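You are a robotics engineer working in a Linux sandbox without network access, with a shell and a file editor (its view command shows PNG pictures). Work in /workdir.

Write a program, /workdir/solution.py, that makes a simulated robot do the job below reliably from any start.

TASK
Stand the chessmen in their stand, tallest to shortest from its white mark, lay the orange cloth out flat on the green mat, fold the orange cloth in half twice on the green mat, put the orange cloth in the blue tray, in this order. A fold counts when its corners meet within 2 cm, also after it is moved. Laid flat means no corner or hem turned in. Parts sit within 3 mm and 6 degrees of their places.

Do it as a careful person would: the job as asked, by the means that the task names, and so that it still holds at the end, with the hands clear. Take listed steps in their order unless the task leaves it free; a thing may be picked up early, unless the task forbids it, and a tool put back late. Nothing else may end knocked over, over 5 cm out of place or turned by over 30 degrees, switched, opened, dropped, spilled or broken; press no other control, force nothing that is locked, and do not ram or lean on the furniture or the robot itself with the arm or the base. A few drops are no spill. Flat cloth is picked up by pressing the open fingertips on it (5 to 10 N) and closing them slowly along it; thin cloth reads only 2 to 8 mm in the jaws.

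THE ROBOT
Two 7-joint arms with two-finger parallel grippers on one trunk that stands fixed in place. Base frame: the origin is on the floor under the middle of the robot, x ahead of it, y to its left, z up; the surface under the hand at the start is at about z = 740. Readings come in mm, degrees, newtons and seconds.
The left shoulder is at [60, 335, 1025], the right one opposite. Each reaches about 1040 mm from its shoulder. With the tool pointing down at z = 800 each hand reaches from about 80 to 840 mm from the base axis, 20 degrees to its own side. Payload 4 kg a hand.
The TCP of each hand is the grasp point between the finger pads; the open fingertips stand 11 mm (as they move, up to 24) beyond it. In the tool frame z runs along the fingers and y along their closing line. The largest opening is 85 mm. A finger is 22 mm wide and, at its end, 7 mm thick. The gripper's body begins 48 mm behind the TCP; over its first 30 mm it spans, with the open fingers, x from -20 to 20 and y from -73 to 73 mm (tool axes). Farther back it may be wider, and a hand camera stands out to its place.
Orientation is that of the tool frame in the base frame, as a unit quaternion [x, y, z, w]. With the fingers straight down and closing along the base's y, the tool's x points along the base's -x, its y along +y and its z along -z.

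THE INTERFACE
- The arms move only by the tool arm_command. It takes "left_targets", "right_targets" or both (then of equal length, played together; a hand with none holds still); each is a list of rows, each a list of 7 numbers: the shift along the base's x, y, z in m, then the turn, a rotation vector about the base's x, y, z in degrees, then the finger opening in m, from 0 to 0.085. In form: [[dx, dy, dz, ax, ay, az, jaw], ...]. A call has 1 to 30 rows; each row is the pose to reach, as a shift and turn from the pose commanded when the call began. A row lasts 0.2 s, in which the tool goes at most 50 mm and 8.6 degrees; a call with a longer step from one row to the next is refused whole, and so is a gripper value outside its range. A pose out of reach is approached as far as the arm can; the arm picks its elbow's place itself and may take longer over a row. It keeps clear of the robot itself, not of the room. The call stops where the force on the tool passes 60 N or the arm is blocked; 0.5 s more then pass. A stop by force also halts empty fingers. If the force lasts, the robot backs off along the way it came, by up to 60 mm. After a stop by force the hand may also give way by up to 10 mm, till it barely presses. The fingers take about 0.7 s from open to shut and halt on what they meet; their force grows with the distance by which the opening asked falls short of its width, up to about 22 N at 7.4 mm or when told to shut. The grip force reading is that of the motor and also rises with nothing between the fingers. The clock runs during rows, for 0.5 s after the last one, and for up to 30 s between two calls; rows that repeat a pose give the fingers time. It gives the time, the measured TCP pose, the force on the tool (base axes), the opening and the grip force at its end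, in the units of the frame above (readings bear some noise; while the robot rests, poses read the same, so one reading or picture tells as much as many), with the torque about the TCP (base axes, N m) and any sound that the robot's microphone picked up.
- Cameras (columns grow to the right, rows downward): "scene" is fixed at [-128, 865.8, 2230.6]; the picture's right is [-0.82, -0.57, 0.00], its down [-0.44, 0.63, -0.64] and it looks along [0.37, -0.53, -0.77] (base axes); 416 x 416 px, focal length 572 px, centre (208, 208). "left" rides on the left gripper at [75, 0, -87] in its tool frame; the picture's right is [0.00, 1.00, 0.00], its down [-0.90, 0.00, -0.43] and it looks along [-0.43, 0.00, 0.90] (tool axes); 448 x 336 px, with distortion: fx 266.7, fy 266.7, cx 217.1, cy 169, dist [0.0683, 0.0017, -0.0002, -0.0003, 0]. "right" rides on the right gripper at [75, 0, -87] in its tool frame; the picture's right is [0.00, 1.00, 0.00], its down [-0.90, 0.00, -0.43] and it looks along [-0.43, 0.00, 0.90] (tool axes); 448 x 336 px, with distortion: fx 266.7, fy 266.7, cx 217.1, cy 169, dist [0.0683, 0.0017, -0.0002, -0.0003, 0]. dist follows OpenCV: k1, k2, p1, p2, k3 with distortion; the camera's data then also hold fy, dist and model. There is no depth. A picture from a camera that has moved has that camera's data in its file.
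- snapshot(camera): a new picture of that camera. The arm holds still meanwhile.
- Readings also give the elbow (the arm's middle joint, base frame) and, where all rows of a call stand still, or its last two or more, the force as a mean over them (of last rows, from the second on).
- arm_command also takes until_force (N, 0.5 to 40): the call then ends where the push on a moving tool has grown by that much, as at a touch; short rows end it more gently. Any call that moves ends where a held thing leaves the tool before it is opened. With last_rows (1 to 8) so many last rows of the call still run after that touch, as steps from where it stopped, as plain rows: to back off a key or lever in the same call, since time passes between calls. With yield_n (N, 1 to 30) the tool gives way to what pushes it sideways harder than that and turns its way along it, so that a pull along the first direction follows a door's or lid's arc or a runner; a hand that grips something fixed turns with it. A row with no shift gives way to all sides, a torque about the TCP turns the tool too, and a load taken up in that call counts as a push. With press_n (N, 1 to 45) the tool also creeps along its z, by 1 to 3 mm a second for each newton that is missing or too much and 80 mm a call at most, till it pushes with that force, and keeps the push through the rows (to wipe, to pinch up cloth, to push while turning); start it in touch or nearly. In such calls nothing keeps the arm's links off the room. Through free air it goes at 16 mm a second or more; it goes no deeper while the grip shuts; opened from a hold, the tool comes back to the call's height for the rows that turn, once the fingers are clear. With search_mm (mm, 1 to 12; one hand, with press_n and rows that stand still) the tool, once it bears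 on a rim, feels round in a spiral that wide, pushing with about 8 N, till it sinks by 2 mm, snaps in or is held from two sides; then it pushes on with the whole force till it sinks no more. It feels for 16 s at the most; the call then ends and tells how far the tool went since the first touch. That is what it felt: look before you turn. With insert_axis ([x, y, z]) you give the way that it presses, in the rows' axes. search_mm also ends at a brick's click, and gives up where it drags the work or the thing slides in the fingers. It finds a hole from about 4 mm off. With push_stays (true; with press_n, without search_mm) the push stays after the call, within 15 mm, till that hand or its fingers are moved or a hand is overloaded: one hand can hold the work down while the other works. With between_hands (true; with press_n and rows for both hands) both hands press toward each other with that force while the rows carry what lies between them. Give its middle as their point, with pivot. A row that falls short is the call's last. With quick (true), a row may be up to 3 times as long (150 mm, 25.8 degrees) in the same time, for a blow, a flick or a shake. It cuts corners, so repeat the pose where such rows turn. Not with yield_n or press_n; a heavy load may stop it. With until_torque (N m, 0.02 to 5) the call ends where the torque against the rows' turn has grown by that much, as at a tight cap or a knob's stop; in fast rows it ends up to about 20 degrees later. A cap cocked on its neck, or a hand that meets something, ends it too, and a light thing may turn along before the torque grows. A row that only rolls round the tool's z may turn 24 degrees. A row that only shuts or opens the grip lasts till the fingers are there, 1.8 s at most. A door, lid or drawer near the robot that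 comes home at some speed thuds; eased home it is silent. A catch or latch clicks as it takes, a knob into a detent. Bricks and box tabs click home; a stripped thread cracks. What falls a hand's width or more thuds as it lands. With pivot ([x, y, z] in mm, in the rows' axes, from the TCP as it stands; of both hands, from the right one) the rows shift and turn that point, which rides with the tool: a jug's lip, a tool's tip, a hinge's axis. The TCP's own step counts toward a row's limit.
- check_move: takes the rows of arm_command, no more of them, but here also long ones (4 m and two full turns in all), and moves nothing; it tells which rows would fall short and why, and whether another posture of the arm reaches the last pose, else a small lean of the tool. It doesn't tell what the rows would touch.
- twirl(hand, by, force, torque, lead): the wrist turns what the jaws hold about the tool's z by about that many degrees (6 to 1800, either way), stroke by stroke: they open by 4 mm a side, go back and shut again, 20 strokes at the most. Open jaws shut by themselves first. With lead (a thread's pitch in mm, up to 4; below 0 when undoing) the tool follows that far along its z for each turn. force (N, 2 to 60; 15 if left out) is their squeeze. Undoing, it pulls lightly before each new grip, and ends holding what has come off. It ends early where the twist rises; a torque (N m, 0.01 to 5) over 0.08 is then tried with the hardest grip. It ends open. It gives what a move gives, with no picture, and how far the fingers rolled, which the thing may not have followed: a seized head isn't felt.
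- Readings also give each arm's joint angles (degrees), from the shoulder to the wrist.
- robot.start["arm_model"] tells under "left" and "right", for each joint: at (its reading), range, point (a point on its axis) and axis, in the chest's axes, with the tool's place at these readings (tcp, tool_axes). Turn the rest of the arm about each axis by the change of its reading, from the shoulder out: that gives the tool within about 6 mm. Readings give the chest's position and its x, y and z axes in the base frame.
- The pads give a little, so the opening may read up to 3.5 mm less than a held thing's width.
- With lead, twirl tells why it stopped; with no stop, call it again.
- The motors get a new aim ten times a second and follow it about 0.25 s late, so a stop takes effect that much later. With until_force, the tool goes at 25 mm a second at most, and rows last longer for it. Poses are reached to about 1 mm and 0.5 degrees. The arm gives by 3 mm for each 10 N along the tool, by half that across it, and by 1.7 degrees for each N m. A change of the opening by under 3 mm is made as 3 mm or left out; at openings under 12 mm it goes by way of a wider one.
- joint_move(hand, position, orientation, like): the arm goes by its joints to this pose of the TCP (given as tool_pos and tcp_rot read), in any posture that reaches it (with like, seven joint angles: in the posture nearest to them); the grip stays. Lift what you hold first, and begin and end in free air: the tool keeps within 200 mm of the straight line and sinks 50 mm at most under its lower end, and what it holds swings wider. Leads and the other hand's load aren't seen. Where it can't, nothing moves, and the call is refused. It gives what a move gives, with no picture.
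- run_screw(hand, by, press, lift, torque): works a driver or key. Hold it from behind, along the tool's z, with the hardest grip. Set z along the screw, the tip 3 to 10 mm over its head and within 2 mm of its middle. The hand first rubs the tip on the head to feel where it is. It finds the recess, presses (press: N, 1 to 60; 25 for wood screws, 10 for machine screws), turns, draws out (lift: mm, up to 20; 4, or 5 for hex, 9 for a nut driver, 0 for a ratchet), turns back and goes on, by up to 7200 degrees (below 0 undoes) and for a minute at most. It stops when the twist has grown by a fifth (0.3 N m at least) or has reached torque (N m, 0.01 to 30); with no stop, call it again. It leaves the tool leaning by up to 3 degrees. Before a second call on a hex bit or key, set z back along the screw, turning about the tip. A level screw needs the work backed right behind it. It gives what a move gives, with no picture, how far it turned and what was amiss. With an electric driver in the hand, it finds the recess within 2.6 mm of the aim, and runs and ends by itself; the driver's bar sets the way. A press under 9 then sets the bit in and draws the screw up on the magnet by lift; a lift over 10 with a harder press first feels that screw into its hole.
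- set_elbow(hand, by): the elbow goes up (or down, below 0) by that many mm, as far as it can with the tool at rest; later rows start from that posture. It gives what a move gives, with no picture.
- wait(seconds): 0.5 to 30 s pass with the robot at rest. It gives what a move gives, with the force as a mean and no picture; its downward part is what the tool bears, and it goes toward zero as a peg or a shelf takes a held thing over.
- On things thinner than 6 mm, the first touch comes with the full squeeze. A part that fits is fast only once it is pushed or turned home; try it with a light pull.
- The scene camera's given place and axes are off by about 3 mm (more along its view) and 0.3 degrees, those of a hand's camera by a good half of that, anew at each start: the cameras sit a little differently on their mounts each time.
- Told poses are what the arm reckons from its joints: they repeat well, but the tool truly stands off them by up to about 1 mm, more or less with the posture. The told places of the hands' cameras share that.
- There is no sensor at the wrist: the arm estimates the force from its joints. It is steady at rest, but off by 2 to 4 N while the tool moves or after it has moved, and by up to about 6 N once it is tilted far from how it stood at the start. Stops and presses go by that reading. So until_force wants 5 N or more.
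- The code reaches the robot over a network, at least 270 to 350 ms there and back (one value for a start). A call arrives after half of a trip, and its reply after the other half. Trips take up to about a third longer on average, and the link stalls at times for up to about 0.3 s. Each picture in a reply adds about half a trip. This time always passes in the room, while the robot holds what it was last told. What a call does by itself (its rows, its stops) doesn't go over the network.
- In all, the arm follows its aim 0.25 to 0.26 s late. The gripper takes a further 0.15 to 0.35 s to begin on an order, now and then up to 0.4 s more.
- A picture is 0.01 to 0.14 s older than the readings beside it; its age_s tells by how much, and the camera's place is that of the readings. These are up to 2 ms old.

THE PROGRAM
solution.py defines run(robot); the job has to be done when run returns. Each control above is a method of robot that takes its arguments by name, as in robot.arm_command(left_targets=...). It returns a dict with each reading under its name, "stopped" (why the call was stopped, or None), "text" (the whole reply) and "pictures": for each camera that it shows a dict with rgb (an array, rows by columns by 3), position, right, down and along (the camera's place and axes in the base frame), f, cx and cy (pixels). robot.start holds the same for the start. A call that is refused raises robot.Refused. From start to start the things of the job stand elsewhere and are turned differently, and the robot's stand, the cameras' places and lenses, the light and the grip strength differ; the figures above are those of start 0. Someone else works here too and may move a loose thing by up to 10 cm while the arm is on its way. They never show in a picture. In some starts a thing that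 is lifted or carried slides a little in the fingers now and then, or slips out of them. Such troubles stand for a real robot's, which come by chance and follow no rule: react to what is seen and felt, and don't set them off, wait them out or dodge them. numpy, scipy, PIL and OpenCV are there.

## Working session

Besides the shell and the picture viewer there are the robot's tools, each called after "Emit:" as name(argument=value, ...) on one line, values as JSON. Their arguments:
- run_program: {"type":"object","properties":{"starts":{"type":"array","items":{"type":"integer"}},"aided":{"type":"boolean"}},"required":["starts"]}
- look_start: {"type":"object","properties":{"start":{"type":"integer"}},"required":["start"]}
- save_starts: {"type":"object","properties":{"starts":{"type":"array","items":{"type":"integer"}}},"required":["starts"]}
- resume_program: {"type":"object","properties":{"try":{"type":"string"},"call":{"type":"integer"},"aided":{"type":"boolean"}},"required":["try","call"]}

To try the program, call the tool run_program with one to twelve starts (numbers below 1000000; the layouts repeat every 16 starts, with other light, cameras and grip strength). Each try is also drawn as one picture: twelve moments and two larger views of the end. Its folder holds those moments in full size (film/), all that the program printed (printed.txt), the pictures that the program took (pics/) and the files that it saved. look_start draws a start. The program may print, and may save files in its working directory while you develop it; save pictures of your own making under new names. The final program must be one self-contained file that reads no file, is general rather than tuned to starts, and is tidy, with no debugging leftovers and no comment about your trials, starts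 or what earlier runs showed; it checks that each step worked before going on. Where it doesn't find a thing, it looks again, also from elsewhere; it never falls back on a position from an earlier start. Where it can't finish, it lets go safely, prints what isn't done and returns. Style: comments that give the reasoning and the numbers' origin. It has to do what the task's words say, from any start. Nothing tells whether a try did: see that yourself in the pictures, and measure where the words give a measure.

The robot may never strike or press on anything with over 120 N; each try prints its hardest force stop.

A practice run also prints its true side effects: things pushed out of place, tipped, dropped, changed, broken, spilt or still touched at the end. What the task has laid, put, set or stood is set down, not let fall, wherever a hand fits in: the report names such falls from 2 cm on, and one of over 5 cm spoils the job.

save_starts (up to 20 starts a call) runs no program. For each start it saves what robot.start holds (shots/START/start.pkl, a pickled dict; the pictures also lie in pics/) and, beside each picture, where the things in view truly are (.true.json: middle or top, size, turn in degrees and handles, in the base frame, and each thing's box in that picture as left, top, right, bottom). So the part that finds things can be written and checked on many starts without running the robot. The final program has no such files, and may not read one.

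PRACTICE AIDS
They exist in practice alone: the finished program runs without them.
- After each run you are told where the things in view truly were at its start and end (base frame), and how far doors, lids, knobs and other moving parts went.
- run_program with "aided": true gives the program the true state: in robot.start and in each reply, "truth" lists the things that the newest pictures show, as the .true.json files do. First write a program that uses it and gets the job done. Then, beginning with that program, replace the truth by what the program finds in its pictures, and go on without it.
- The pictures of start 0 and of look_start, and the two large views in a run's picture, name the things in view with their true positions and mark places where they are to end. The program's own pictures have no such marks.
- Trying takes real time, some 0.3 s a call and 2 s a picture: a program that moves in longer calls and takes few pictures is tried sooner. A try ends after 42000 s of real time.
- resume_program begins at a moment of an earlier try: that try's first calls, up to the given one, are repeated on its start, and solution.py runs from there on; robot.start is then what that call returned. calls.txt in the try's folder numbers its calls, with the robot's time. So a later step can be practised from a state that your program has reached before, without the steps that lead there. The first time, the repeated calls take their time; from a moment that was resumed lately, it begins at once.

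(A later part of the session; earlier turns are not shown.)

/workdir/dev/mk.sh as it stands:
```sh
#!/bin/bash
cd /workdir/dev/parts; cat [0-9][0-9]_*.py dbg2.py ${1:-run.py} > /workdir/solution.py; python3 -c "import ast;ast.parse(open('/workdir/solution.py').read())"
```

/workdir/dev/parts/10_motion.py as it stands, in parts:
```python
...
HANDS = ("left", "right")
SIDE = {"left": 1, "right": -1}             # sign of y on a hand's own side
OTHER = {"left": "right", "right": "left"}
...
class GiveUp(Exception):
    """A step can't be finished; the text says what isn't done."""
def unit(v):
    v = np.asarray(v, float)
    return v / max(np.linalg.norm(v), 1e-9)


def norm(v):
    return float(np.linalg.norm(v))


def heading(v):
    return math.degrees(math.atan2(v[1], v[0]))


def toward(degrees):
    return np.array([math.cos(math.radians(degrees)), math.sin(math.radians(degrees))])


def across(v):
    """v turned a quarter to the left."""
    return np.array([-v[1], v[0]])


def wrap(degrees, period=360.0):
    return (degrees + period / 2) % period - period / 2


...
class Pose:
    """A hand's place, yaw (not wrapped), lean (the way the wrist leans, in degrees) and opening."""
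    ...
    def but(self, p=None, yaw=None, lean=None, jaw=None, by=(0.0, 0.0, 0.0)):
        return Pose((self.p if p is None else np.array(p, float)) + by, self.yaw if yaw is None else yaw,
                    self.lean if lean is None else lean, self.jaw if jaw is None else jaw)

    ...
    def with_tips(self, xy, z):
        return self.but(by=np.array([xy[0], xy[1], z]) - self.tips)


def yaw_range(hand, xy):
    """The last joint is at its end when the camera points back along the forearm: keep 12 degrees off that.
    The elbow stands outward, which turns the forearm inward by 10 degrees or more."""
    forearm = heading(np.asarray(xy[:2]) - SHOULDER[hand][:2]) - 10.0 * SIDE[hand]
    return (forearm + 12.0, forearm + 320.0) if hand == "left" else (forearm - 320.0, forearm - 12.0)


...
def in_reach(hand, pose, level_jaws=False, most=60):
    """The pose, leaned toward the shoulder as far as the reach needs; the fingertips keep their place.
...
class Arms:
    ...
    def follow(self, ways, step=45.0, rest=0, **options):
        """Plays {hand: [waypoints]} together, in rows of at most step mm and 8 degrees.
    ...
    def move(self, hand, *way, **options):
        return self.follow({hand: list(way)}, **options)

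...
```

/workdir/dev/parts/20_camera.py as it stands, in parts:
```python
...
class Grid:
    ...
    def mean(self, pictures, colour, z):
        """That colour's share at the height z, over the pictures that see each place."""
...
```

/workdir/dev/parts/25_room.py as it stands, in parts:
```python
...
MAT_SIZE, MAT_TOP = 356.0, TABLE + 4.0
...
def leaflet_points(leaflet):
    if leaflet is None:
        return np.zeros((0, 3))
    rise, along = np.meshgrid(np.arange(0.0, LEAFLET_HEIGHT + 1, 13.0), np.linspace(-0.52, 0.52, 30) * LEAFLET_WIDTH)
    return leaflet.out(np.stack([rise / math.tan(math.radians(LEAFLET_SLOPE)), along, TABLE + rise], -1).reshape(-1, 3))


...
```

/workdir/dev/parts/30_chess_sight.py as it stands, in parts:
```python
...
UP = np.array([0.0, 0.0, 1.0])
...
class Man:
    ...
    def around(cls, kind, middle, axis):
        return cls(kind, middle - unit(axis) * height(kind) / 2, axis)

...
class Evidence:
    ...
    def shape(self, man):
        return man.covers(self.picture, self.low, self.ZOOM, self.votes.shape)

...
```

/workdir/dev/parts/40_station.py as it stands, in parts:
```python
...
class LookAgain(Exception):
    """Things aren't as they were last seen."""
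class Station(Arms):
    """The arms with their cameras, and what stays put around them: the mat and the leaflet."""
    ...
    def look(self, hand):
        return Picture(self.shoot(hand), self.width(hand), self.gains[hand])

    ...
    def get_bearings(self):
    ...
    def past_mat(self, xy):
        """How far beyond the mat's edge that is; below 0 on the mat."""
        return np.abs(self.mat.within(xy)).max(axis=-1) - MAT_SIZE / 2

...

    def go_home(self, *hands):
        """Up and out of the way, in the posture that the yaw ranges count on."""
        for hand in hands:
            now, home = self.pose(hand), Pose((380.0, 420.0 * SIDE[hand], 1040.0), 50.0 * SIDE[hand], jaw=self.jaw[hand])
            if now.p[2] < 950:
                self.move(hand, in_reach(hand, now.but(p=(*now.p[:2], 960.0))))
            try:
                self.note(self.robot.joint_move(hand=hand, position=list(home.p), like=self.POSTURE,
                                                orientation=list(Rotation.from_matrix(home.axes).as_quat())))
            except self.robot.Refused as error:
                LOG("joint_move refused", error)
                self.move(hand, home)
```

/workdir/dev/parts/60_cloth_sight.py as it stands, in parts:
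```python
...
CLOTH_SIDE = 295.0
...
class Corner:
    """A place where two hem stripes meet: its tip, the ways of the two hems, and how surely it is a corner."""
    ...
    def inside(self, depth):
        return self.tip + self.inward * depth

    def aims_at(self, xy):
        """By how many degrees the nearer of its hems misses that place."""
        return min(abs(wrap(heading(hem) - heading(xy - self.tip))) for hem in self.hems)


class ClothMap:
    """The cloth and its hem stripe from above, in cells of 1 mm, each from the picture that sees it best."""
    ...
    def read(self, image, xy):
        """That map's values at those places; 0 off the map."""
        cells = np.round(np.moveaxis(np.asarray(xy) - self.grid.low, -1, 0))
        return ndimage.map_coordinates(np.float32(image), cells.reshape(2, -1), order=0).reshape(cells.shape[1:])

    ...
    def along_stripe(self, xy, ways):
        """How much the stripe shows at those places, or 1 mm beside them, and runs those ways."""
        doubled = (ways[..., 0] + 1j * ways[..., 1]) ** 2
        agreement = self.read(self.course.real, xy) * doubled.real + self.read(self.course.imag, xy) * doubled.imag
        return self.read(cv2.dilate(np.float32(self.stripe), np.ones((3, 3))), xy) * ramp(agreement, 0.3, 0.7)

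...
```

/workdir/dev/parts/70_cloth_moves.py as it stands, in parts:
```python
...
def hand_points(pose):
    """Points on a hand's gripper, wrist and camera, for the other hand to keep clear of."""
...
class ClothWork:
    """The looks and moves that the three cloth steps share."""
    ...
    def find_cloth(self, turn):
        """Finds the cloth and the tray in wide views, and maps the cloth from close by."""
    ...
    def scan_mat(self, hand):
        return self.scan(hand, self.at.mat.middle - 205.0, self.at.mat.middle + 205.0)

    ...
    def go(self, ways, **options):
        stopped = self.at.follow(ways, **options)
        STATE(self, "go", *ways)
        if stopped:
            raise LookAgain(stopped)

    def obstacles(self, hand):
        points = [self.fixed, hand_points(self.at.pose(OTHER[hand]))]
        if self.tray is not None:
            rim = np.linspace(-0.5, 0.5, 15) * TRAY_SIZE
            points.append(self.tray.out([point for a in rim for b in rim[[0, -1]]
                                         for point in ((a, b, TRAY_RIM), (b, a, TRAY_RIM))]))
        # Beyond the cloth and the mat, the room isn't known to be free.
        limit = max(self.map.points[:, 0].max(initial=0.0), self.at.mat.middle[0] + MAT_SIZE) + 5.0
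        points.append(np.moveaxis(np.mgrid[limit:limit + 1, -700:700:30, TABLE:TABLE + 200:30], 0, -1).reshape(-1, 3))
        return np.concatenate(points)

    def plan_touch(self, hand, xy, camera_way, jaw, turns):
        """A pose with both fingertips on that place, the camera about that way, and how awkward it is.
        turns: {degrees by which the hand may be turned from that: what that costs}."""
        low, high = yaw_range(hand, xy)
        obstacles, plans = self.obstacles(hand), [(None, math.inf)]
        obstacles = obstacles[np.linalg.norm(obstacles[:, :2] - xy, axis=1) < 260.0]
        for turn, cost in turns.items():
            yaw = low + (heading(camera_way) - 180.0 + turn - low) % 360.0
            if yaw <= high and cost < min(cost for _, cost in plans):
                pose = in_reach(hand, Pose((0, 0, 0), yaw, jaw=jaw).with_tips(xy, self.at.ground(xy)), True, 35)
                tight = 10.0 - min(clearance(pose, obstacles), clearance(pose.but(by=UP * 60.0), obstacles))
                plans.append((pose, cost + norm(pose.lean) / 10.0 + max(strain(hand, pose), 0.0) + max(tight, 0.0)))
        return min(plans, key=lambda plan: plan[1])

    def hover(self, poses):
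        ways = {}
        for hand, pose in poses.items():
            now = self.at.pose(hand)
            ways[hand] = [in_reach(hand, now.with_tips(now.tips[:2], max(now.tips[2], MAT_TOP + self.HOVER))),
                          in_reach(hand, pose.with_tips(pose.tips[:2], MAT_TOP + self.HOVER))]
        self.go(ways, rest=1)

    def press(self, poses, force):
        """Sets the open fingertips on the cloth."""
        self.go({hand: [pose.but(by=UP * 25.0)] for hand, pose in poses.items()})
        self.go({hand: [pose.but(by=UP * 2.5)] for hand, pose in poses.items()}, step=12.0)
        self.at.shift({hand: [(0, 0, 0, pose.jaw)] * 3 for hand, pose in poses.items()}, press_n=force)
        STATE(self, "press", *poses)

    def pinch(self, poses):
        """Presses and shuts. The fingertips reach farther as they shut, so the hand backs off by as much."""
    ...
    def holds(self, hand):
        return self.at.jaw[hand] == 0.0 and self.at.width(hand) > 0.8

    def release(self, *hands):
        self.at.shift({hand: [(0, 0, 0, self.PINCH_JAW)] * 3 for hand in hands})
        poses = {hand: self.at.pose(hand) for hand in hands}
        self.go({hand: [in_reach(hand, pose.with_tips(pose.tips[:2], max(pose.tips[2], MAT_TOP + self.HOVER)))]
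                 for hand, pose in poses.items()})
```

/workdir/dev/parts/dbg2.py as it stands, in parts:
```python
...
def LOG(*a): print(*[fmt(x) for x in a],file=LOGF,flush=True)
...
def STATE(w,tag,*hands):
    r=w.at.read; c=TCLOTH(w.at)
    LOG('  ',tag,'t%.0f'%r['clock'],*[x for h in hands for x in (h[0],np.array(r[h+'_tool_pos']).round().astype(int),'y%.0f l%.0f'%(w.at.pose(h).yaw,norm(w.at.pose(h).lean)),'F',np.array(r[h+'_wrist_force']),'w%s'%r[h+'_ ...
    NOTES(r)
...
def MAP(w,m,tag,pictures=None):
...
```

Emit:
run_program(starts=[0,1,2,3,6,14], aided=true)

```text
start 0: the program ran to its end; ended at 178 s after 78 calls; force stops 0; side effects: polishing cloth is still touched; picture: runs/032_start0/film.png
truly, at the start (base frame, mm): walnut display stand middle [554.0, 265.0, 750.0], turned -87.0 degrees; brass king middle [433.0, 175.0, 780.0], turned -81.0 degrees; brass queen middle [381.0, 147.0, 775.0], turned 129.0 degrees; brass bishop middle [622.0, 198.0, 770.0], turned -60.0 degrees; brass rook middle [492.0, 254.0, 765.0], turned 3.0 degrees; brass pawn middle [489.0, 160.0, 761.0], turned -56.0 degrees; brass pawn middle [449.0, 334.0, 761.0], turned 17.0 degrees; orange cloth middle [748.0, -397.0, 759.0], its own corners [[668.0, -360.0, 741.0], [669.0, -449.0, 754.0], [839.0, -386.0, 751.0], [753.0, -307.0, 746.0]], 31% lying open; green mat top [512.0, -80.0, 744.0], turned 90.0 degrees; blue tray top [482.0, -406.0, 744.0], turned 93.0 degrees; blue tray middle [482.0, -406.0, 752.0], turned -87.0 degrees; chessmen leaflet middle [786.0, 220.0, 873.0], turned -90.0 degrees
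truly, at the end (base frame, mm): walnut display stand middle [554.0, 265.0, 750.0], turned -87.0 degrees; brass king middle [433.0, 175.0, 780.0], turned -81.0 degrees; brass queen middle [381.0, 147.0, 775.0], turned 129.0 degrees; brass rook middle [492.0, 254.0, 765.0], turned 3.0 degrees; brass pawn middle [449.0, 334.0, 761.0], turned 17.0 degrees; orange cloth middle [567.0, -145.0, 756.0], its own corners [[577.0, -77.0, 745.0], [417.0, -80.0, 746.0], [503.0, -69.0, 748.0], [649.0, -242.0, 772.0]], 35% lying open; green mat top [512.0, -80.0, 744.0], turned 90.0 degrees; blue tray top [482.0, -406.0, 744.0], turned 93.0 degrees; blue tray middle [482.0, -406.0, 752.0], turned -87.0 degrees; red tape gun middle [409.0, 697.0, 769.0], turned 5.0 degrees

start 1: the program ran to its end; ended at 179 s after 80 calls; force stops 0; side effects: polishing cloth is still touched; picture: runs/032_start1/film.png
truly, at the start (base frame, mm): walnut display stand middle [588.0, 250.0, 750.0], turned -93.0 degrees; brass king middle [432.0, 146.0, 780.0], turned -103.0 degrees; brass queen middle [446.0, 99.0, 775.0], turned 20.0 degrees; brass bishop middle [511.0, 252.0, 770.0], turned 147.0 degrees; brass rook middle [691.0, 120.0, 765.0], turned 0.0 degrees; brass pawn middle [395.0, 243.0, 761.0], turned -156.0 degrees; brass pawn middle [639.0, 93.0, 761.0], turned 7.0 degrees; orange cloth middle [746.0, -413.0, 760.0], its own corners [[632.0, -375.0, 763.0], [663.0, -449.0, 753.0], [861.0, -411.0, 741.0], [727.0, -330.0, 754.0]], 29% lying open; green mat top [562.0, -130.0, 744.0], turned 90.0 degrees; blue tray top [492.0, -479.0, 744.0], turned 97.0 degrees; blue tray middle [492.0, -479.0, 752.0], turned -83.0 degrees; chessmen leaflet middle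 [836.0, 170.0, 873.0], turned -90.0 degrees
truly, at the end (base frame, mm): walnut display stand middle [588.0, 250.0, 750.0], turned -93.0 degrees; brass king middle [432.0, 146.0, 780.0], turned -103.0 degrees; brass queen middle [446.0, 99.0, 775.0], turned 20.0 degrees; brass bishop middle [511.0, 252.0, 770.0], turned 147.0 degrees; brass rook middle [691.0, 120.0, 765.0], turned 0.0 degrees; brass pawn middle [395.0, 243.0, 761.0], turned -156.0 degrees; brass pawn middle [639.0, 93.0, 761.0], turned 7.0 degrees; orange cloth middle [611.0, -197.0, 760.0], its own corners [[604.0, -219.0, 745.0], [501.0, -70.0, 749.0], [516.0, -106.0, 752.0], [692.0, -246.0, 745.0]], 37% lying open; green mat top [562.0, -130.0, 744.0], turned 90.0 degrees; blue tray top [492.0, -479.0, 744.0], turned 97.0 degrees; blue tray middle [492.0, -479.0, 752.0], turned -83.0 degrees; red tape gun middle [458.0, 647.0, 769.0], turned 5.0 degrees

start 2: the program ran to its end; ended at 177 s after 79 calls; force stops 0; side effects: polishing cloth is still touched; picture: runs/032_start2/film.png
truly, at the start (base frame, mm): walnut display stand middle [564.0, 392.0, 750.0], turned -107.0 degrees; brass king middle [429.0, 331.0, 780.0], turned -112.0 degrees; brass queen middle [379.0, 227.0, 775.0], turned -27.0 degrees; brass bishop middle [470.0, 264.0, 770.0], turned 26.0 degrees; brass rook middle [381.0, 334.0, 765.0], turned -32.0 degrees; brass pawn middle [333.0, 231.0, 761.0], turned 56.0 degrees; brass pawn middle [425.0, 479.0, 761.0], turned -101.0 degrees; orange cloth middle [726.0, -320.0, 758.0], its own corners [[649.0, -272.0, 743.0], [640.0, -360.0, 753.0], [825.0, -323.0, 743.0], [736.0, -219.0, 743.0]], 32% lying open; green mat top [512.0,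 20.0, 744.0], turned 90.0 degrees; blue tray top [431.0, -339.0, 744.0], turned 94.0 degrees; blue tray middle [431.0, -339.0, 752.0], turned -86.0 degrees; chessmen leaflet middle [786.0, 320.0, 873.0], turned -90.0 degrees
truly, at the end (base frame, mm): walnut display stand middle [564.0, 392.0, 750.0], turned -107.0 degrees; brass king middle [429.0, 331.0, 780.0], turned -112.0 degrees; brass queen middle [379.0, 227.0, 775.0], turned -27.0 degrees; brass bishop middle [470.0, 264.0, 770.0], turned 26.0 degrees; brass rook middle [381.0, 334.0, 765.0], turned -32.0 degrees; brass pawn middle [333.0, 231.0, 761.0], turned 56.0 degrees; brass pawn middle [425.0, 479.0, 761.0], turned -101.0 degrees; orange cloth middle [544.0, -3.0, 756.0], its own corners [[511.0, 23.0, 747.0], [430.0, 153.0, 746.0], [498.0, 22.0, 745.0], [685.0, -151.0, 762.0]], 53% lying open; green mat top [512.0, 20.0, 744.0], turned 90.0 degrees; blue tray top [431.0, -339.0, 744.0], turned 94.0 degrees; blue tray middle [431.0, -339.0, 752.0], turned -86.0 degrees

start 3: the program crashed; ended at 83 s after 40 calls; force stops 0; side effects: none; picture: runs/032_start3/film.png
truly, at the start (base frame, mm): walnut display stand middle [556.0, 436.0, 750.0], turned 88.0 degrees; brass king middle [423.0, 389.0, 780.0], turned -68.0 degrees; brass queen middle [491.0, 298.0, 775.0], turned -144.0 degrees; brass bishop middle [433.0, 323.0, 770.0], turned 145.0 degrees; brass rook middle [494.0, 459.0, 765.0], turned 119.0 degrees; brass pawn middle [385.0, 316.0, 761.0], turned -42.0 degrees; brass pawn middle [375.0, 395.0, 761.0], turned 166.0 degrees; orange cloth middle [663.0, -273.0, 756.0], its own corners [[614.0, -178.0, 756.0], [564.0, -277.0, 741.0], [772.0,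 -310.0, 741.0], [747.0, -177.0, 741.0]], 38% lying open; green mat top [462.0, 70.0, 744.0], turned 90.0 degrees; blue tray top [413.0, -266.0, 744.0], turned 76.0 degrees; chessmen leaflet middle [736.0, 370.0, 873.0], turned -90.0 degrees; blue tray middle [413.0, -266.0, 752.0], turned -104.0 degrees
truly, at the end (base frame, mm): walnut display stand middle [556.0, 436.0, 750.0], turned 88.0 degrees; brass king middle [423.0, 389.0, 780.0], turned -68.0 degrees; brass queen middle [491.0, 298.0, 775.0], turned -144.0 degrees; brass bishop middle [433.0, 323.0, 770.0], turned 145.0 degrees; brass rook middle [494.0, 459.0, 765.0], turned 119.0 degrees; brass pawn middle [385.0, 316.0, 761.0], turned -42.0 degrees; brass pawn middle [375.0, 395.0, 761.0], turned 166.0 degrees; orange cloth middle [670.0, -132.0, 758.0], its own corners [[685.0, -42.0, 743.0], [646.0, -194.0, 741.0], [693.0, -66.0, 741.0], [661.0, -41.0, 752.0]], 23% lying open; green mat top [462.0, 70.0, 744.0], turned 90.0 degrees; chessmen leaflet middle [736.0, 370.0, 873.0], turned -90.0 degrees
Traceback (most recent call last):
  File "solution.py", line 1415, in run
    w.go({h:[up(now.tips[:2],z,now.yaw) for z in (100,200,300,430)]+[up(a,420,yaw)]},rest=3)
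    ~~~~^^^^^^^^^^^^^^^^^^^^^^^^^^^^^^^^^^^^^^^^^^^^^^^^^^^^^^^^^^^^^^^^^^^^^^^^^^^^^^^^^^^^
  File "solution.py", line 1301, in go
    raise LookAgain(stopped)
<run_path>.LookAgain: stopped in row 19 (right hand): the held thing left the tool; the commanded pose is now the measured one

start 6: the program ran to its end; ended at 183 s after 80 calls; force stops 0; side effects: polishing cloth is still touched; picture: runs/032_start6/film.png
truly, at the start (base frame, mm): walnut display stand middle [638.0, 326.0, 750.0], turned -91.0 degrees; brass king middle [523.0, 222.0, 780.0], turned -88.0 degrees; brass queen middle [444.0, 397.0, 775.0], turned 146.0 degrees; brass bishop middle [724.0, 190.0, 770.0], turned -25.0 degrees; brass rook middle [546.0, 325.0, 765.0], turned 95.0 degrees; brass pawn middle [461.0, 261.0, 761.0], turned 45.0 degrees; brass pawn middle [699.0, 392.0, 761.0], turned -19.0 degrees; orange cloth middle [808.0, -363.0, 758.0], its own corners [[738.0, -312.0, 744.0], [715.0, -395.0, 756.0], [905.0, -367.0, 742.0], [885.0, -251.0, 741.0]], 34% lying open; green mat top [612.0, -30.0, 744.0], turned 90.0 degrees; blue tray top [559.0, -392.0, 744.0], turned 71.0 degrees; blue tray middle [559.0, -392.0, 752.0], turned -109.0 degrees; chessmen leaflet middle [886.0, 270.0, 873.0], turned -90.0 degrees
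truly, at the end (base frame, mm): walnut display stand middle [638.0, 326.0, 750.0], turned -91.0 degrees; brass king middle [523.0, 222.0, 780.0], turned -88.0 degrees; brass queen middle [444.0, 397.0, 775.0], turned 146.0 degrees; brass bishop middle [724.0, 190.0, 770.0], turned -25.0 degrees; brass rook middle [546.0, 325.0, 765.0], turned 95.0 degrees; brass pawn middle [461.0, 261.0, 761.0], turned 45.0 degrees; brass pawn middle [699.0, 392.0, 761.0], turned -19.0 degrees; orange cloth middle [609.0, -91.0, 760.0], its own corners [[653.0, -51.0, 745.0], [422.0, -76.0, 741.0], [615.0, -11.0, 745.0], [771.0, -199.0, 765.0]], 42% lying open; green mat top [612.0, -30.0, 744.0], turned 90.0 degrees; blue tray middle [559.0, -392.0, 752.0], turned -109.0 degrees

start 14: the program ran to its end; ended at 187 s after 79 calls; force stops 0; side effects: polishing cloth is still touched; picture: runs/032_start14/film.png
truly, at the start (base frame, mm): walnut display stand middle [583.0, 457.0, 750.0], turned 78.0 degrees; brass king middle [429.0, 284.0, 780.0], turned -89.0 degrees; brass queen middle [639.0, 286.0, 775.0], turned 62.0 degrees; brass bishop middle [485.0, 311.0, 770.0], turned -155.0 degrees; brass rook middle [464.0, 428.0, 765.0], turned -13.0 degrees; brass pawn middle [605.0, 216.0, 761.0], turned -40.0 degrees; brass pawn middle [437.0, 513.0, 761.0], turned 89.0 degrees; orange cloth middle [818.0, -307.0, 757.0], its own corners [[725.0, -247.0, 741.0], [720.0, -333.0, 758.0], [920.0, -340.0, 741.0], [826.0, -214.0, 744.0]], 32% lying open; green mat top [562.0, 20.0, 744.0], turned 90.0 degrees; blue tray top [508.0, -329.0, 744.0], turned 73.0 degrees; blue tray middle [508.0, -329.0, 752.0], turned -107.0 degrees
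truly, at the end (base frame, mm): walnut display stand middle [583.0, 457.0, 750.0], turned 78.0 degrees; brass king middle [429.0, 284.0, 780.0], turned -89.0 degrees; brass queen middle [639.0, 286.0, 775.0], turned 62.0 degrees; brass bishop middle [485.0, 311.0, 770.0], turned -155.0 degrees; brass rook middle [464.0, 428.0, 765.0], turned -13.0 degrees; brass pawn middle [605.0, 216.0, 761.0], turned -40.0 degrees; brass pawn middle [437.0, 513.0, 761.0], turned 89.0 degrees; orange cloth middle [613.0, -6.0, 755.0], its own corners [[550.0, -10.0, 752.0], [543.0, 175.0, 751.0], [523.0, -33.0, 745.0], [727.0, -153.0, 797.0]], 55% lying open; green mat top [562.0, 20.0, 744.0], turned 90.0 degrees; blue tray top [508.0, -329.0, 744.0], turned 73.0 degrees; blue tray middle [508.0, -329.0, 752.0], turned -107.0 degrees
```

```bash
cd /workdir && cat > dev/maps.sh <<'E'
#!/bin/bash
# maps.sh run cols scale [pattern]
python3 - "$@" <<'P'
import sys,glob,cv2,numpy as np,os
run,cols,sc=sys.argv[1],int(sys.argv[2]),float(sys.argv[3]); pat=sys.argv[4] if len(sys.argv)>4 else '*'
ims=[]
for d in sorted(glob.glob(f'/workdir/runs/{run}*')):
    for f in sorted(glob.glob(f'{d}/map_{pat}.jpg')):
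        im=cv2.imread(f); cv2.putText(im,d.split('start')[-1],(3,16),0,0.6,(255,255,255),2)
        ims.append(cv2.resize(im,None,fx=sc,fy=sc,interpolation=cv2.INTER_AREA))
if len(sys.argv)>5: ims=eval('ims[%s]'%sys.argv[5])
H=max(i.shape[0] for i in ims); W=max(i.shape[1] for i in ims); rows=(len(ims)+cols-1)//cols
o=np.zeros((rows*H,cols*W,3),np.uint8)
for k,i in enumerate(ims): o[k//cols*H:k//cols*H+i.shape[0],k%cols*W:k%cols*W+i.shape[1]]=i
cv2.imwrite('/workdir/dev/v.png',o); print(len(ims),o.shape)
P
E
chmod +x dev/maps.sh; ls runs/032_start0; dev/maps.sh 032 6 0.7; grep -h -E "take|yaw|pinch" runs/032_start*/log.txt | cut -c1-150 | head -40
```

```text
calls.txt
film
film.png
log.txt
map_001_scan.jpg
map_001_scan.pkl
map_002_close.jpg
map_003_scan.jpg
map_003_scan.pkl
map_004_scan.jpg
map_004_scan.pkl
map_005_scan.jpg
map_005_scan.pkl
map_006_scan.jpg
map_006_scan.pkl
pics
printed.txt
solution.py
32 (1530, 1974, 3)
take [756.4 -355.9] 0.67 -141.00 [0. 0.] 0.00
  pinch t68 r [783 -336 766] y-141 l0 F [0.7 0.3 2.9] w4.0
yaw -45 flip False hold [662.9 -233.5 778.2]
yaw -135 flip False hold [662.7 -233.1 778.6]
yaw -225 flip False hold [662.9 -233. 779.9]
yaw -45 flip False hold [663.2 -232.6 779.1]
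take [741.9 -337.6] 0.48 -262.50 [0. 0.] 0.00
  pinch t67 r [747 -370 767] y-262 l1 F [1.2 1.7 5.1] w2.3
yaw -45 flip False hold [711.8 -280.1 779.2]
yaw -135 flip False hold [711.1 -281.7 778.4]
yaw -225 flip False hold [711. -281. 778.8]
yaw -45 flip False hold [711.4 -280.3 779.4]
take [823.6 -213.4] 0.99 -232.35 [-16.5 21.4] 2.70
  pinch t76 r [839 -232 768] y-232 l27 F [-1.6 0.6 3.8] w2.0
yaw -45 flip False hold [715.2 -130.4 779.4]
yaw -135 flip False hold [714.4 -131.3 779.1]
yaw -225 flip False hold [714.7 -130.1 779.6]
yaw -45 flip False hold [714.6 -129.6 778.3]
take [735.1 -218.9] 0.91 -248.43 [0. 0.] 0.00
  pinch t68 r [748 -248 767] y-248 l0 F [1.5 0.4 6.8] w10.5
yaw -45 flip False hold [662.8 -134.4 778.6]
yaw -135 flip False hold [662.1 -133.5 777.9]
yaw -225 flip False hold [662.5 -132.4 779.3]
yaw -45 flip False hold [664. -133.6 779.7]
take [746.5 -177.6] 0.99 -289.66 [0. 0.] 0.00
  pinch t78 r [738 -207 766] y-290 l0 F [-0.1 1.8 7.9] w1.1
take [880.6 -252.7] 0.99 -304.65 [-15.9 -23. ] 3.80
  pinch t73 r [866 -289 770] y-305 l29 F [0.7 1.3 5.7] w4.4
yaw -45 flip False hold [760.3 -184.4 779.4]
yaw -135 flip False hold [760.4 -184.2 779. ]
yaw -225 flip False hold [760.7 -184.7 778.4]
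yaw -45 flip False hold [760.4 -184.7 779.4]
```

View /workdir/dev/v.png

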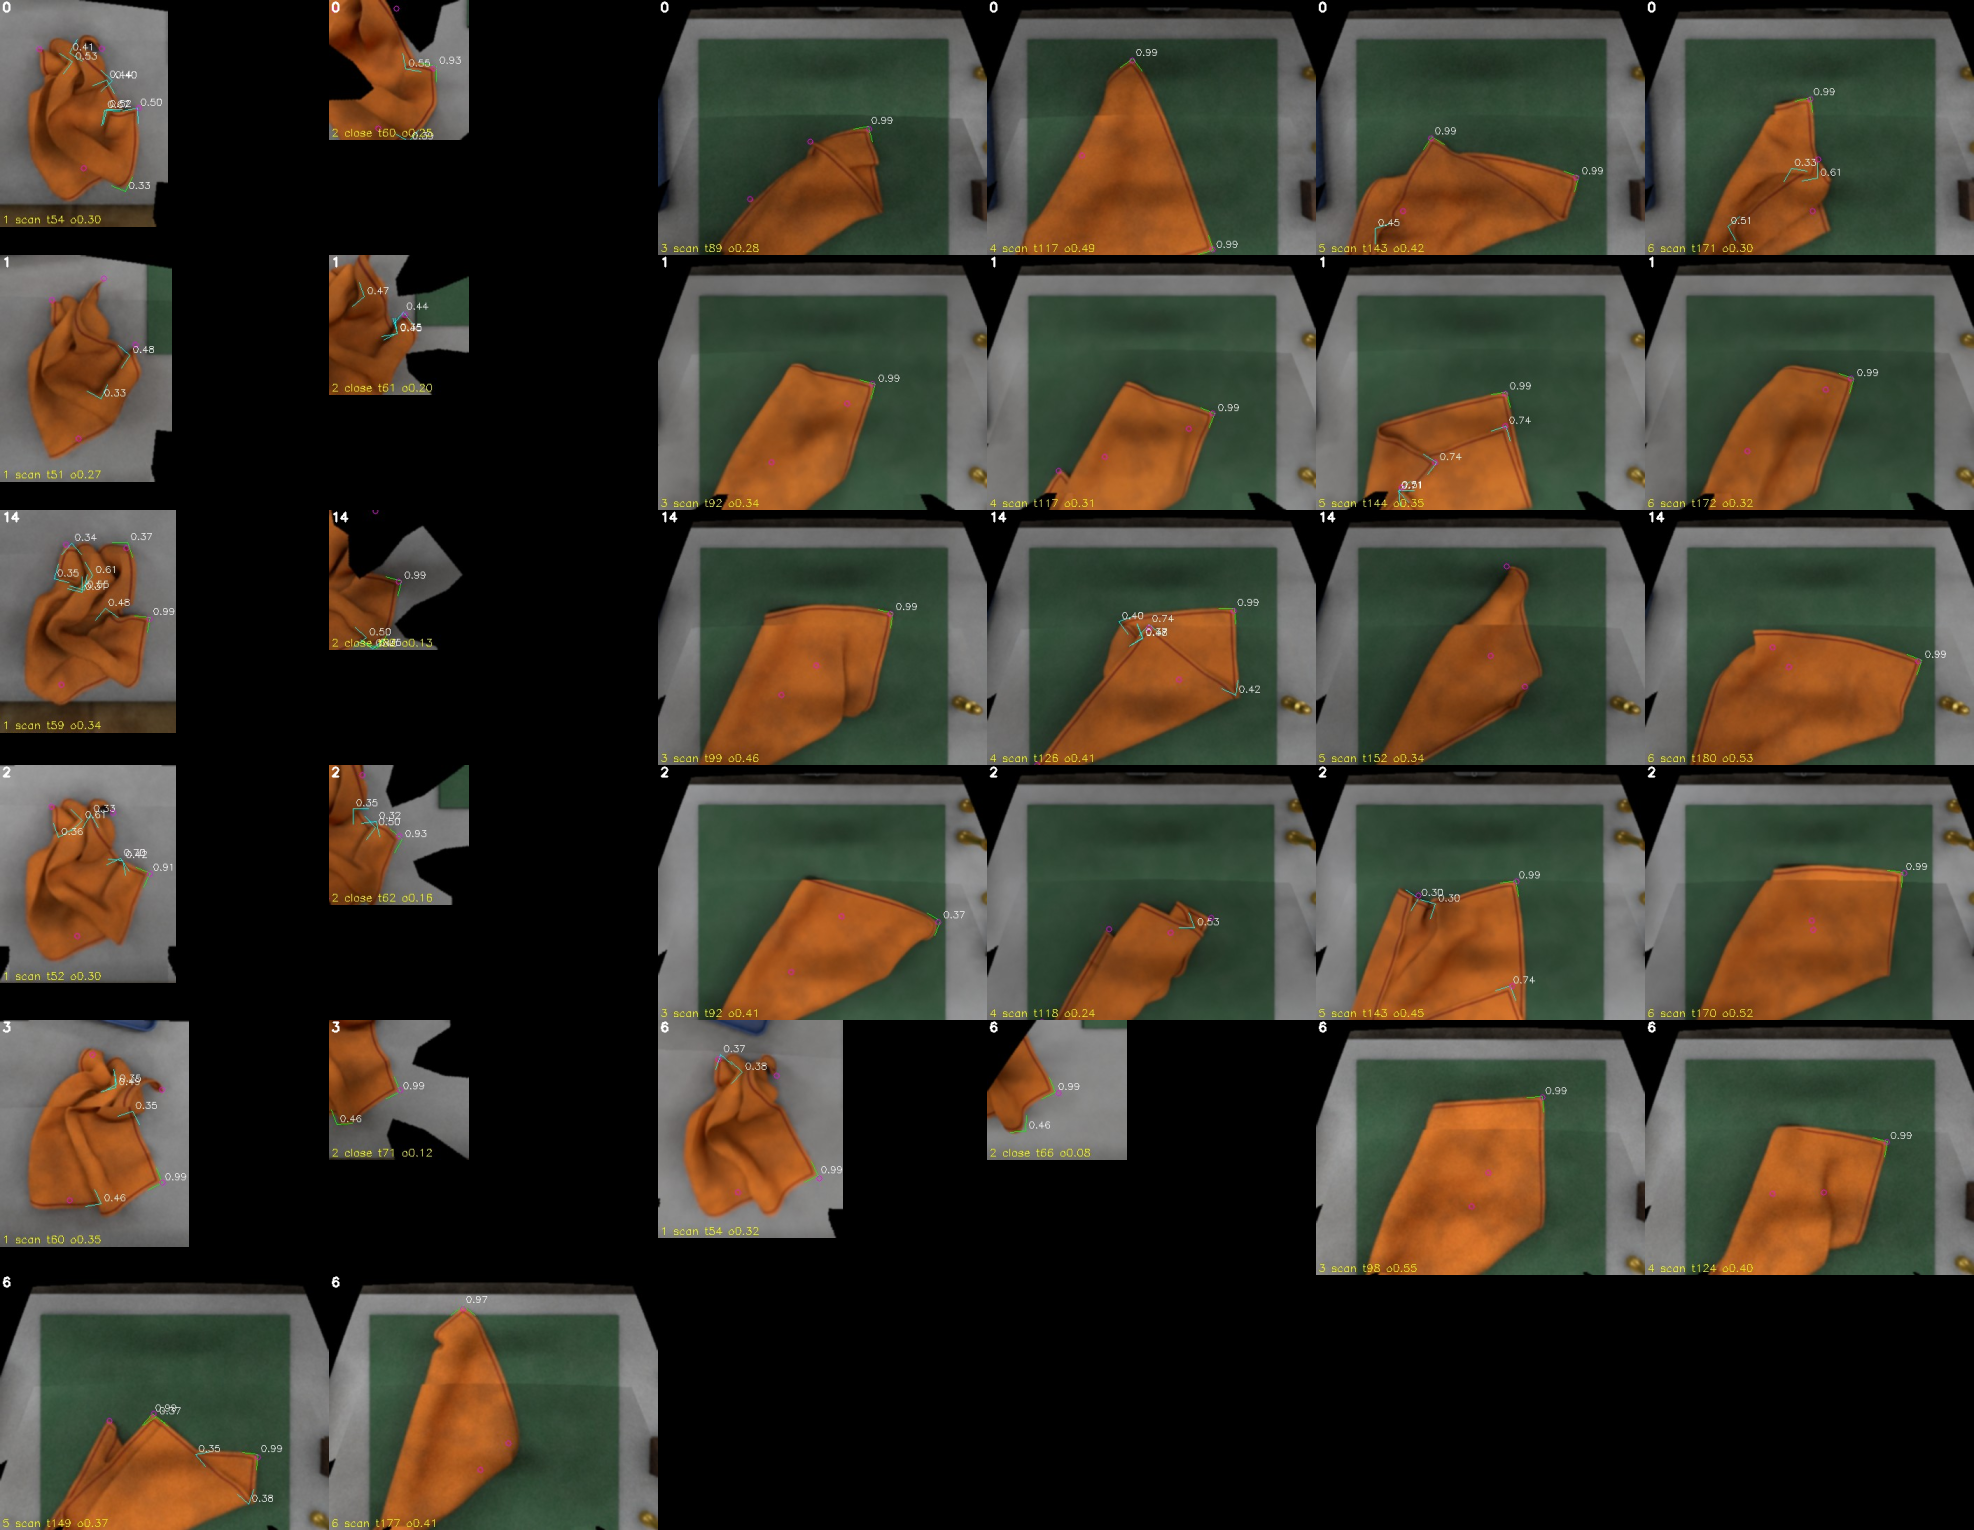

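```bash
cd /workdir && python3 - <<'E'
p='dev/parts/70_cloth_moves.py'; s=open(p).read()
s=s.replace('''    def obstacles(self, hand):
        points = [self.fixed, hand_points(self.at.pose(OTHER[hand]))]
''','''    def obstacles(self, other):
        points = [self.fixed, hand_points(other)]
''')
s=s.replace('''    def plan_touch(self, hand, xy, camera_way, jaw, turns):''','''    def plan_touch(self, hand, xy, camera_way, jaw, turns, other=None):''')
s=s.replace('''self.obstacles(hand), [(None''','''self.obstacles(other or self.at.pose(OTHER[hand])), [(None''')
s+='''
    def slide(self, poses, shifts):
        """Presses lightly and draws the top layer along: the pads grip it better than what lies under it."""
        self.hover(poses)
        self.press(poses, 4.0)
        count = min(max(math.ceil(norm(shift) / 5.0) for shift in shifts.values()), 28)
        self.at.shift({hand: [(*(shifts[hand] * min(row / count, 1.0)), 0.0, pose.jaw) for row in range(1, count + 3)]
                       for hand, pose in poses.items()}, press_n=4.0)
        STATE(self, "slid", *poses)
        self.go({hand: [self.at.pose(hand).but(by=UP * 50.0)] for hand in poses})

    def carrying(self, hand, xy, height, yaw, lean=(0.0, 0.0)):
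        """The shut hand with its fingertips so high over the mat."""
        return in_reach(hand, Pose((0, 0, 0), yaw, lean, 0.0).with_tips(xy, MAT_TOP + height))

    def put_down(self):
        """Lays on the mat what a hand still holds, and lets go."""
        for hand in HANDS:
            if self.holds(hand):
                now, xy = self.at.pose(hand), self.at.mat.out((60.0, 60.0 * SIDE[hand]))
                if now.tips[2] > MAT_TOP + 50.0:
                    self.at.move(hand, self.carrying(hand, xy, 30.0, np.clip(now.yaw, *yaw_range(hand, xy))))
            self.at.shift({hand: [(0, 0, 0, self.PINCH_JAW)] * 3})
            self.at.go_home(hand)
'''
open(p,'w').write(s)
E
cat > dev/parts/80_spread.py <<'E'


# ---- Step 2: laying the cloth out

class Spreading:
    """Opens the cloth by hanging it from two neighbouring corners and drawing it down onto the mat."""
    SURE = 0.62                             # a corner's least score
    INSET = 32.0                            # from a corner's tip to where both fingers just stand on the cloth
    # A corner is pinched across its middle line, best with the camera over the cloth.
    TURNS = {askew + flip: abs(askew) / 15.0 + flip / 90.0 for flip in (0, 180) for askew in (0, 15, -15, 30, -30, 45, -45)}
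    SQUARE = np.array([(1, 1), (-1, 1), (-1, -1), (1, -1)]) * CLOTH_SIDE / 2

    def __init__(self, work):
        self.work, self.at = work, work.at

    def plan(self, hand, corner, other=None):
        return self.work.plan_touch(hand, corner.inside(self.INSET), corner.inward, self.work.PINCH_JAW, self.TURNS, other)

    def take(self, hand, corner):
        """Pinches a corner where a close look finds it; gives the yaw at which the camera would be over the cloth."""
        work = self.work
        for _ in range(2):
            pose, cost = self.plan(hand, corner)
            if cost > 12.0:
                raise LookAgain("there is no room at the corner")
            work.hover({hand: pose})
            close = ClothMap([self.at.look(hand)], corner.tip - 90.0, corner.tip + 90.0)
            MAP(work, close, "close")
            if not close.read(close.cloth, corner.inside(self.INSET) + [(0, 0), (6, 6), (-6, -6)]).any():
                raise LookAgain("the cloth isn't where it was")
            alike = [other for other in close.corners() if other.score > min(corner.score, self.SURE) and
                     norm(other.tip - corner.tip) < 35.0 and other.inward @ corner.inward > 0.7]
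            moved, corner = (norm(alike[0].tip - corner.tip), alike[0]) if alike else (0.0, corner)
            if moved < 15.0:
                break
        pose, _ = self.plan(hand, corner)
        work.hover({hand: pose})
        work.pinch({hand: pose})
        return corner

    # -- With one hand

    def any_hold(self, cloth):
        """The likeliest corner that the right hand can take, else a place on the cloth's outline."""
        points = cloth.points
        middle, tips = points.mean(axis=0), [points[np.argmax(points @ toward(angle))] for angle in range(0, 360, 45)]
        guesses = [Corner(tip, [toward(heading(middle - tip) + side) for side in (-45, 45)], 0.3, False) for tip in tips]
        return max(cloth.corners()[:6] + guesses, key=lambda corner: corner.score - self.plan("right", corner)[1] / 15.0)

    def trail(self, yaw):
        """Hangs the cloth from the right hand and draws it along the mat's diagonal, where it lies like a kite."""
        work, now = self.work, self.at.pose("right")
        start, end = self.at.mat.out([(-135.0, 135.0), (165.0, -165.0)])
        yaw = np.clip(yaw, *yaw_range("right", end))
        rise = [work.carrying("right", now.tips[:2], height, now.yaw) for height in (100.0, 200.0, 300.0, 430.0)]
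        work.go({"right": rise + [work.carrying("right", start, 420.0, yaw)]}, rest=3)
        work.go({"right": [work.carrying("right", start + (end - start) * part, 385.0 - 350.0 * part, yaw)
                           for part in (0.0, 0.33, 0.66, 1.0)]}, step=30.0)

    def open_from_one_corner(self, cloth):
        """Hanging from a corner, the cloth folds its two neighbours to one side. Tells whether the left hand
        found one of them on top."""
        work = self.work
        self.at.go_home("left")
        corner = self.take("right", self.any_hold(cloth))
        flip = 180.0 * (toward(self.at.pose("right").yaw) @ corner.inward > 0)
        # With the pinched corner's inner side facing the way it is drawn, the neighbours mostly come to lie on top.
        for inward in (-45.0, 45.0, -135.0):
            self.trail(-((180.0 - inward - flip) % 360.0))
            held = self.at.pose("right").tips[:2]
            kite = work.scan("left", self.at.mat.middle - 205.0, self.at.mat.middle + (120.0, 205.0))
            found = [other for other in kite.corners() if other.score > self.SURE and 200.0 < norm(other.tip - held) < 300.0
                     and other.aims_at(held) < 35.0 and self.plan("left", other)[1] < 8.0]
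            if found:
                partner = self.take("left", found[0])
                self.lay(partner.inward @ across(held - partner.tip) < 0, {"left": partner, "right": None}, flip)
                return
            self.at.go_home("left")
            if corner.score < self.SURE:    # then the kite's tail is a better one
                break
        work.release("right")

    # -- With both hands

    def neighbours(self, cloth):
        """Two corners with a hem between them, {hand: corner}, that both hands can take; or None."""
        corners, best = [corner for corner in cloth.corners() if corner.score > self.SURE], (None, -1.0)
        for left in corners:
            for right in corners:
                line = right.tip - left.tip
                askew = max(left.aims_at(right.tip), right.aims_at(left.tip))
                if 215.0 < norm(line) < CLOTH_SIDE + 15.0 and askew < 30.0 and unit(line)[1] < 0.3:
                    pose, cost = self.plan("left", left, self.at.home("right"))
                    cost += self.plan("right", right, pose)[1] if pose else 0.0
                    merit = left.score + right.score - askew / 60.0 - cost / 8.0 - 0.2 * unit(line)[1]
                    best = max(best, ({"left": left, "right": right}, merit), key=lambda plan: plan[1])
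        return best[0] if best[1] > 0.3 else None

    def lay(self, outward, corners, flip=0.0):
        """Lifts the cloth by two corners, tautens the hem between them and draws it down flat.
        outward: whether the cloth trails on the robot's side, so that the hands move away from the robot."""
        work, way = self.work, 1.0 if outward else -1.0
        now = {hand: self.at.pose(hand) for hand in HANDS}
        yaws = {}
        for hand, corner in corners.items():
            flipped = flip if corner is None else 180.0 * (toward(now[hand].yaw) @ corner.inward > 0)
            yaws[hand] = SIDE[hand] * ((45.0 if outward else 135.0) + flipped)
        LOG("lay", outward, yaws, flip)

        def pair(middle, height, span, turn=90.0, part=1.0):
            return {hand: work.carrying(hand, middle + SIDE[hand] * toward(turn) * span / 2, height,
                                        now[hand].yaw + (yaws[hand] - now[hand].yaw) * part,
                                        SIDE[hand] * toward(turn) * 12.0) for hand in HANDS}

        def play(*pairs, **options):
            work.go({hand: [poses[hand] for poses in pairs] for hand in HANDS}, **options)

        line = now["left"].tips[:2] - now["right"].tips[:2]
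        middle, turn = now["right"].tips[:2] + line / 2, 90.0 + wrap(heading(line) - 90.0)
        start, end = self.at.mat.out([(-185.0, 0.0), (135.0, 0.0)] if outward else [(150.0, 0.0), (-165.0, 0.0)])
        play(pair(middle, 60.0, 200.0, turn, 0.0), pair(middle, 180.0, 195.0, turn, 0.2),
             pair((middle + start) / 2, 310.0, 195.0, (turn + 90.0) / 2, 0.7), pair(start, 320.0, 195.0), rest=2)
        stopped = self.at.follow({hand: [pose] for hand, pose in pair(start, 320.0, 235.0).items()}, step=2.0, until_force=5.0)
        STATE(work, "taut", *HANDS)
        if stopped and "left the tool" in stopped:
            raise LookAgain(stopped)
        span = norm((self.at.pose("left").tips - self.at.pose("right").tips)[:2]) - 3.0
        LOG("span", span)
        play(*[pair(start + (end - start) * part, 275.0 - 265.0 * min(part / 0.92, 1.0), span)
               for part in (0.0, 0.3, 0.6, 0.92, 1.0)], step=30.0, rest=1)
        work.release(*HANDS)

    # -- The last wrinkles

    def square(self, cloth):
        """The four corners in the order of SQUARE, if all lie free and about in their places; or None."""
        corners, found = [corner for corner in cloth.corners() if corner.free and corner.score > 0.45], []
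        middle = cloth.points.mean(axis=0)
        for place in self.at.mat.out(self.SQUARE) - self.at.mat.middle:
            near = [corner for corner in corners if norm(corner.tip - middle - place) < 75.0 and corner.inward @ unit(-place) > 0.7]
            found += near[:1]
        return found if len(found) == 4 else None

    def is_flat(self, cloth, corners):
        """Every side has its full length and shows its stripe all along, and the mat shows all around."""
        for corner, after in zip(corners, corners[1:] + corners[:1]):
            way = unit(after.tip - corner.tip)
            line = corner.tip + np.outer(np.linspace(0.04, 0.96, 70), after.tip - corner.tip)
            hem = cloth.along_stripe(line[:, None] + np.outer(np.arange(-2.0, 15.0), across(way)), way).max(axis=1)
            LOG("   side", norm(after.tip - corner.tip), (hem > 0.4).mean(), self.at.past_mat(corner.tip))
            if norm(after.tip - corner.tip) < CLOTH_SIDE - 6.0 or (hem > 0.4).mean() < 0.97 or self.at.past_mat(corner.tip) > -10.0:
                return False
        return cloth.openness > 0.96

    def smooth(self, corners):
        """Draws the two corners that are farthest from their places there. Pushing would only raise wrinkles."""
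        shifts = []
        for corner, place in zip(corners, self.at.mat.out(self.SQUARE * 1.02)):
            shift, out = place - corner.tip, unit(place - self.at.mat.middle)
            shifts.append(shift - out * min(shift @ out, 0.0))
        left, right = max(((0, 2), (1, 3), (0, 3), (1, 2)), key=lambda pair: norm(shifts[pair[0]]) + norm(shifts[pair[1]]))
        poses, turns = {}, {turn: abs(turn) / 90.0 for turn in range(-165, 181, 15)}
        for hand, index in (("left", left), ("right", right)):
            corner = corners[index]
            poses[hand], _ = self.work.plan_touch(hand, corner.inside(33.0), corner.inward, 20.0, turns,
                                                  poses.get("left") or self.at.home("right"))
        LOG("smooth", left, right, shifts[left], shifts[right])
        self.work.slide(poses, {"left": shifts[left], "right": shifts[right]})

    def run(self):
        """Gives the flat cloth's corners."""
        work, on_mat, smoothed = self.work, False, 0
        for turn in range(30):
            try:
                if on_mat:
                    self.at.go_home("right")
                cloth = work.scan_mat("left") if on_mat else work.find_cloth(turn)
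                on_mat, corners = True, self.square(cloth)
                if corners and self.is_flat(cloth, corners):
                    return corners
                if corners and smoothed < 6:
                    self.smooth(corners)
                    smoothed += 1
                    continue
                smoothed, pair = 0, self.neighbours(cloth)
                if pair:
                    self.at.go_home("right")
                    pair = {hand: self.take(hand, corner) for hand, corner in pair.items()}
                    self.lay(sum(c.inward for c in pair.values()) @ across(pair["right"].tip - pair["left"].tip) < 0, pair)
                else:
                    self.open_from_one_corner(cloth)
            except LookAgain as why:
                LOG("LOOK AGAIN", why)
                work.put_down()
                on_mat = False
        raise GiveUp("the cloth doesn't lie flat on the mat")
E
python3 - <<'E'
p='/workdir/dev/parts/40_station.py'; s=open(p).read()
s=s.replace('''    def go_home(self, *hands):''','''    def home(self, hand):
        return Pose((380.0, 420.0 * SIDE[hand], 1040.0), 50.0 * SIDE[hand], jaw=self.jaw[hand])

    def go_home(self, *hands):''')
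s=s.replace('''self.pose(hand), Pose((380.0, 420.0 * SIDE[hand], 1040.0), 50.0 * SIDE[hand], jaw=self.jaw[hand])
''','''self.pose(hand), self.home(hand)
            if norm(now.p - home.p) < 5.0 and abs(now.yaw - home.yaw) < 5.0:
                continue
''')
open(p,'w').write(s)
E
cat > dev/parts/e2.py <<'E'
def run(robot):
    at=Station(robot)
    at.get_bearings()
    w=ClothWork(at,leaflet_points(at.leaflet))
    import time
    class Stop(Exception): pass
    old=w.scan
    def scan(*a):
        m=old(*a)
        if at.read['clock']>430: raise Stop
        return m
    w.scan=scan
    try: Spreading(w).run(); print('flat',at.read['clock'])
    except Stop: print('time')
E
dev/mk.sh e2.py && echo ok
```

```text
ok
```

```bash
cd /workdir && python3 - <<'E'
p='dev/parts/80_spread.py'; s=open(p).read()
def rep(a,b):
    global s
    assert a in s,a
    s=s.replace(a,b)
rep('''    # A corner is pinched across its middle line, best with the camera over the cloth.
    TURNS = {askew + flip: abs(askew) / 15.0 + flip / 90.0 for flip in (0, 180) for askew in (0, 15, -15, 30, -30, 45, -45)}
''','''    ASKEW = {turn: abs(turn) / 15.0 for turn in (0, 15, -15, 30, -30, 45, -45)}     # from square across a corner
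''')
rep('''    def plan(self, hand, corner, other=None):
        return self.work.plan_touch(hand, corner.inside(self.INSET), corner.inward, self.work.PINCH_JAW, self.TURNS, other)

    def take(self, hand, corner):
        """Pinches a corner where a close look finds it; gives the yaw at which the camera would be over the cloth."""''','''    def plan(self, hand, corner, camera=1.0, other=None):
        """camera: 1 to have it over the cloth, -1 over the corner's tip."""
        return self.work.plan_touch(hand, corner.inside(self.INSET), corner.inward * camera, self.work.PINCH_JAW,
                                    self.ASKEW, other)

    def take(self, hand, corner, camera=1.0):
        """Pinches a corner where a close look finds it."""''')
rep("pose, cost = self.plan(hand, corner)","pose, cost = self.plan(hand, corner, camera)")
rep("pose, _ = self.plan(hand, corner)","pose, _ = self.plan(hand, corner, camera)")
rep('''self.plan("right", corner)[1] / 15.0''','''self.plan("right", corner, -1.0)[1] / 15.0''')
rep('''        yaw = np.clip(yaw, *yaw_range("right", end))
''','')
rep('''self.any_hold(cloth))
        flip = 180.0 * (toward(self.at.pose("right").yaw) @ corner.inward > 0)
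''','''self.any_hold(cloth), -1.0)
''')
rep('''        for inward in (-45.0, 45.0, -135.0):
            self.trail(-((180.0 - inward - flip) % 360.0))''','''        for yaw in (-45.0, 10.0, -115.0):
            self.trail(yaw)''')
rep('''< 0, {"left": partner, "right": None}, flip)''','''< 0, -1.0)''')
rep('''self.plan("left", left, self.at.home("right"))''','''self.plan("left", left, 1.0, self.at.home("right"))''')
rep('''self.plan("right", right, pose)[1]''','''self.plan("right", right, 1.0, pose)[1]''')
a=s.index('    def lay('); b=s.index('        def pair(')
s=s[:a]+'''    def lay(self, outward, right_camera=1.0):
        """Lifts the cloth by two corners, tautens the hem between them and draws it down flat.
        outward: whether the cloth trails on the robot's side, so that the hands move away from the robot."""
        work, now = self.work, {hand: self.at.pose(hand) for hand in HANDS}
        line = now["left"].tips[:2] - now["right"].tips[:2]
        middle, turn = now["right"].tips[:2] + line / 2, 90.0 + wrap(heading(line) - 90.0)
        # Each hand turns its corner toward the cloth's middle by the shorter way, which winds no twist into it.
        yaws = {}
        for hand, camera in (("left", 1.0), ("right", right_camera)):
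            carried = now[hand].yaw + 90.0 - turn
            yaws[hand] = carried + wrap(SIDE[hand] * (45.0 if outward else 135.0) + 180.0 * (camera < 0) - carried)
        LOG("lay", outward, yaws, turn)

'''+s[b:]
rep('''        line = now["left"].tips[:2] - now["right"].tips[:2]
        middle, turn = now["right"].tips[:2] + line / 2, 90.0 + wrap(heading(line) - 90.0)
        start, end''','''        start, end''')
rep('''pair["left"].tip) < 0, pair)''','''pair["left"].tip) < 0)''')
open(p,'w').write(s)
p='dev/parts/70_cloth_moves.py'; s=open(p).read()
rep('''        return in_reach(hand, Pose((0, 0, 0), yaw, lean, 0.0).with_tips(xy, MAT_TOP + height))''','''        pose = Pose((0, 0, 0), np.clip(yaw, *yaw_range(hand, xy)), lean, 0.0)
        return in_reach(hand, pose.with_tips(xy, MAT_TOP + height))''')
rep("self.carrying(hand, xy, 30.0, np.clip(now.yaw, *yaw_range(hand, xy)))","self.carrying(hand, xy, 30.0, now.yaw)")
open(p,'w').write(s)
E
dev/mk.sh e2.py && echo ok
```

```text
ok
```

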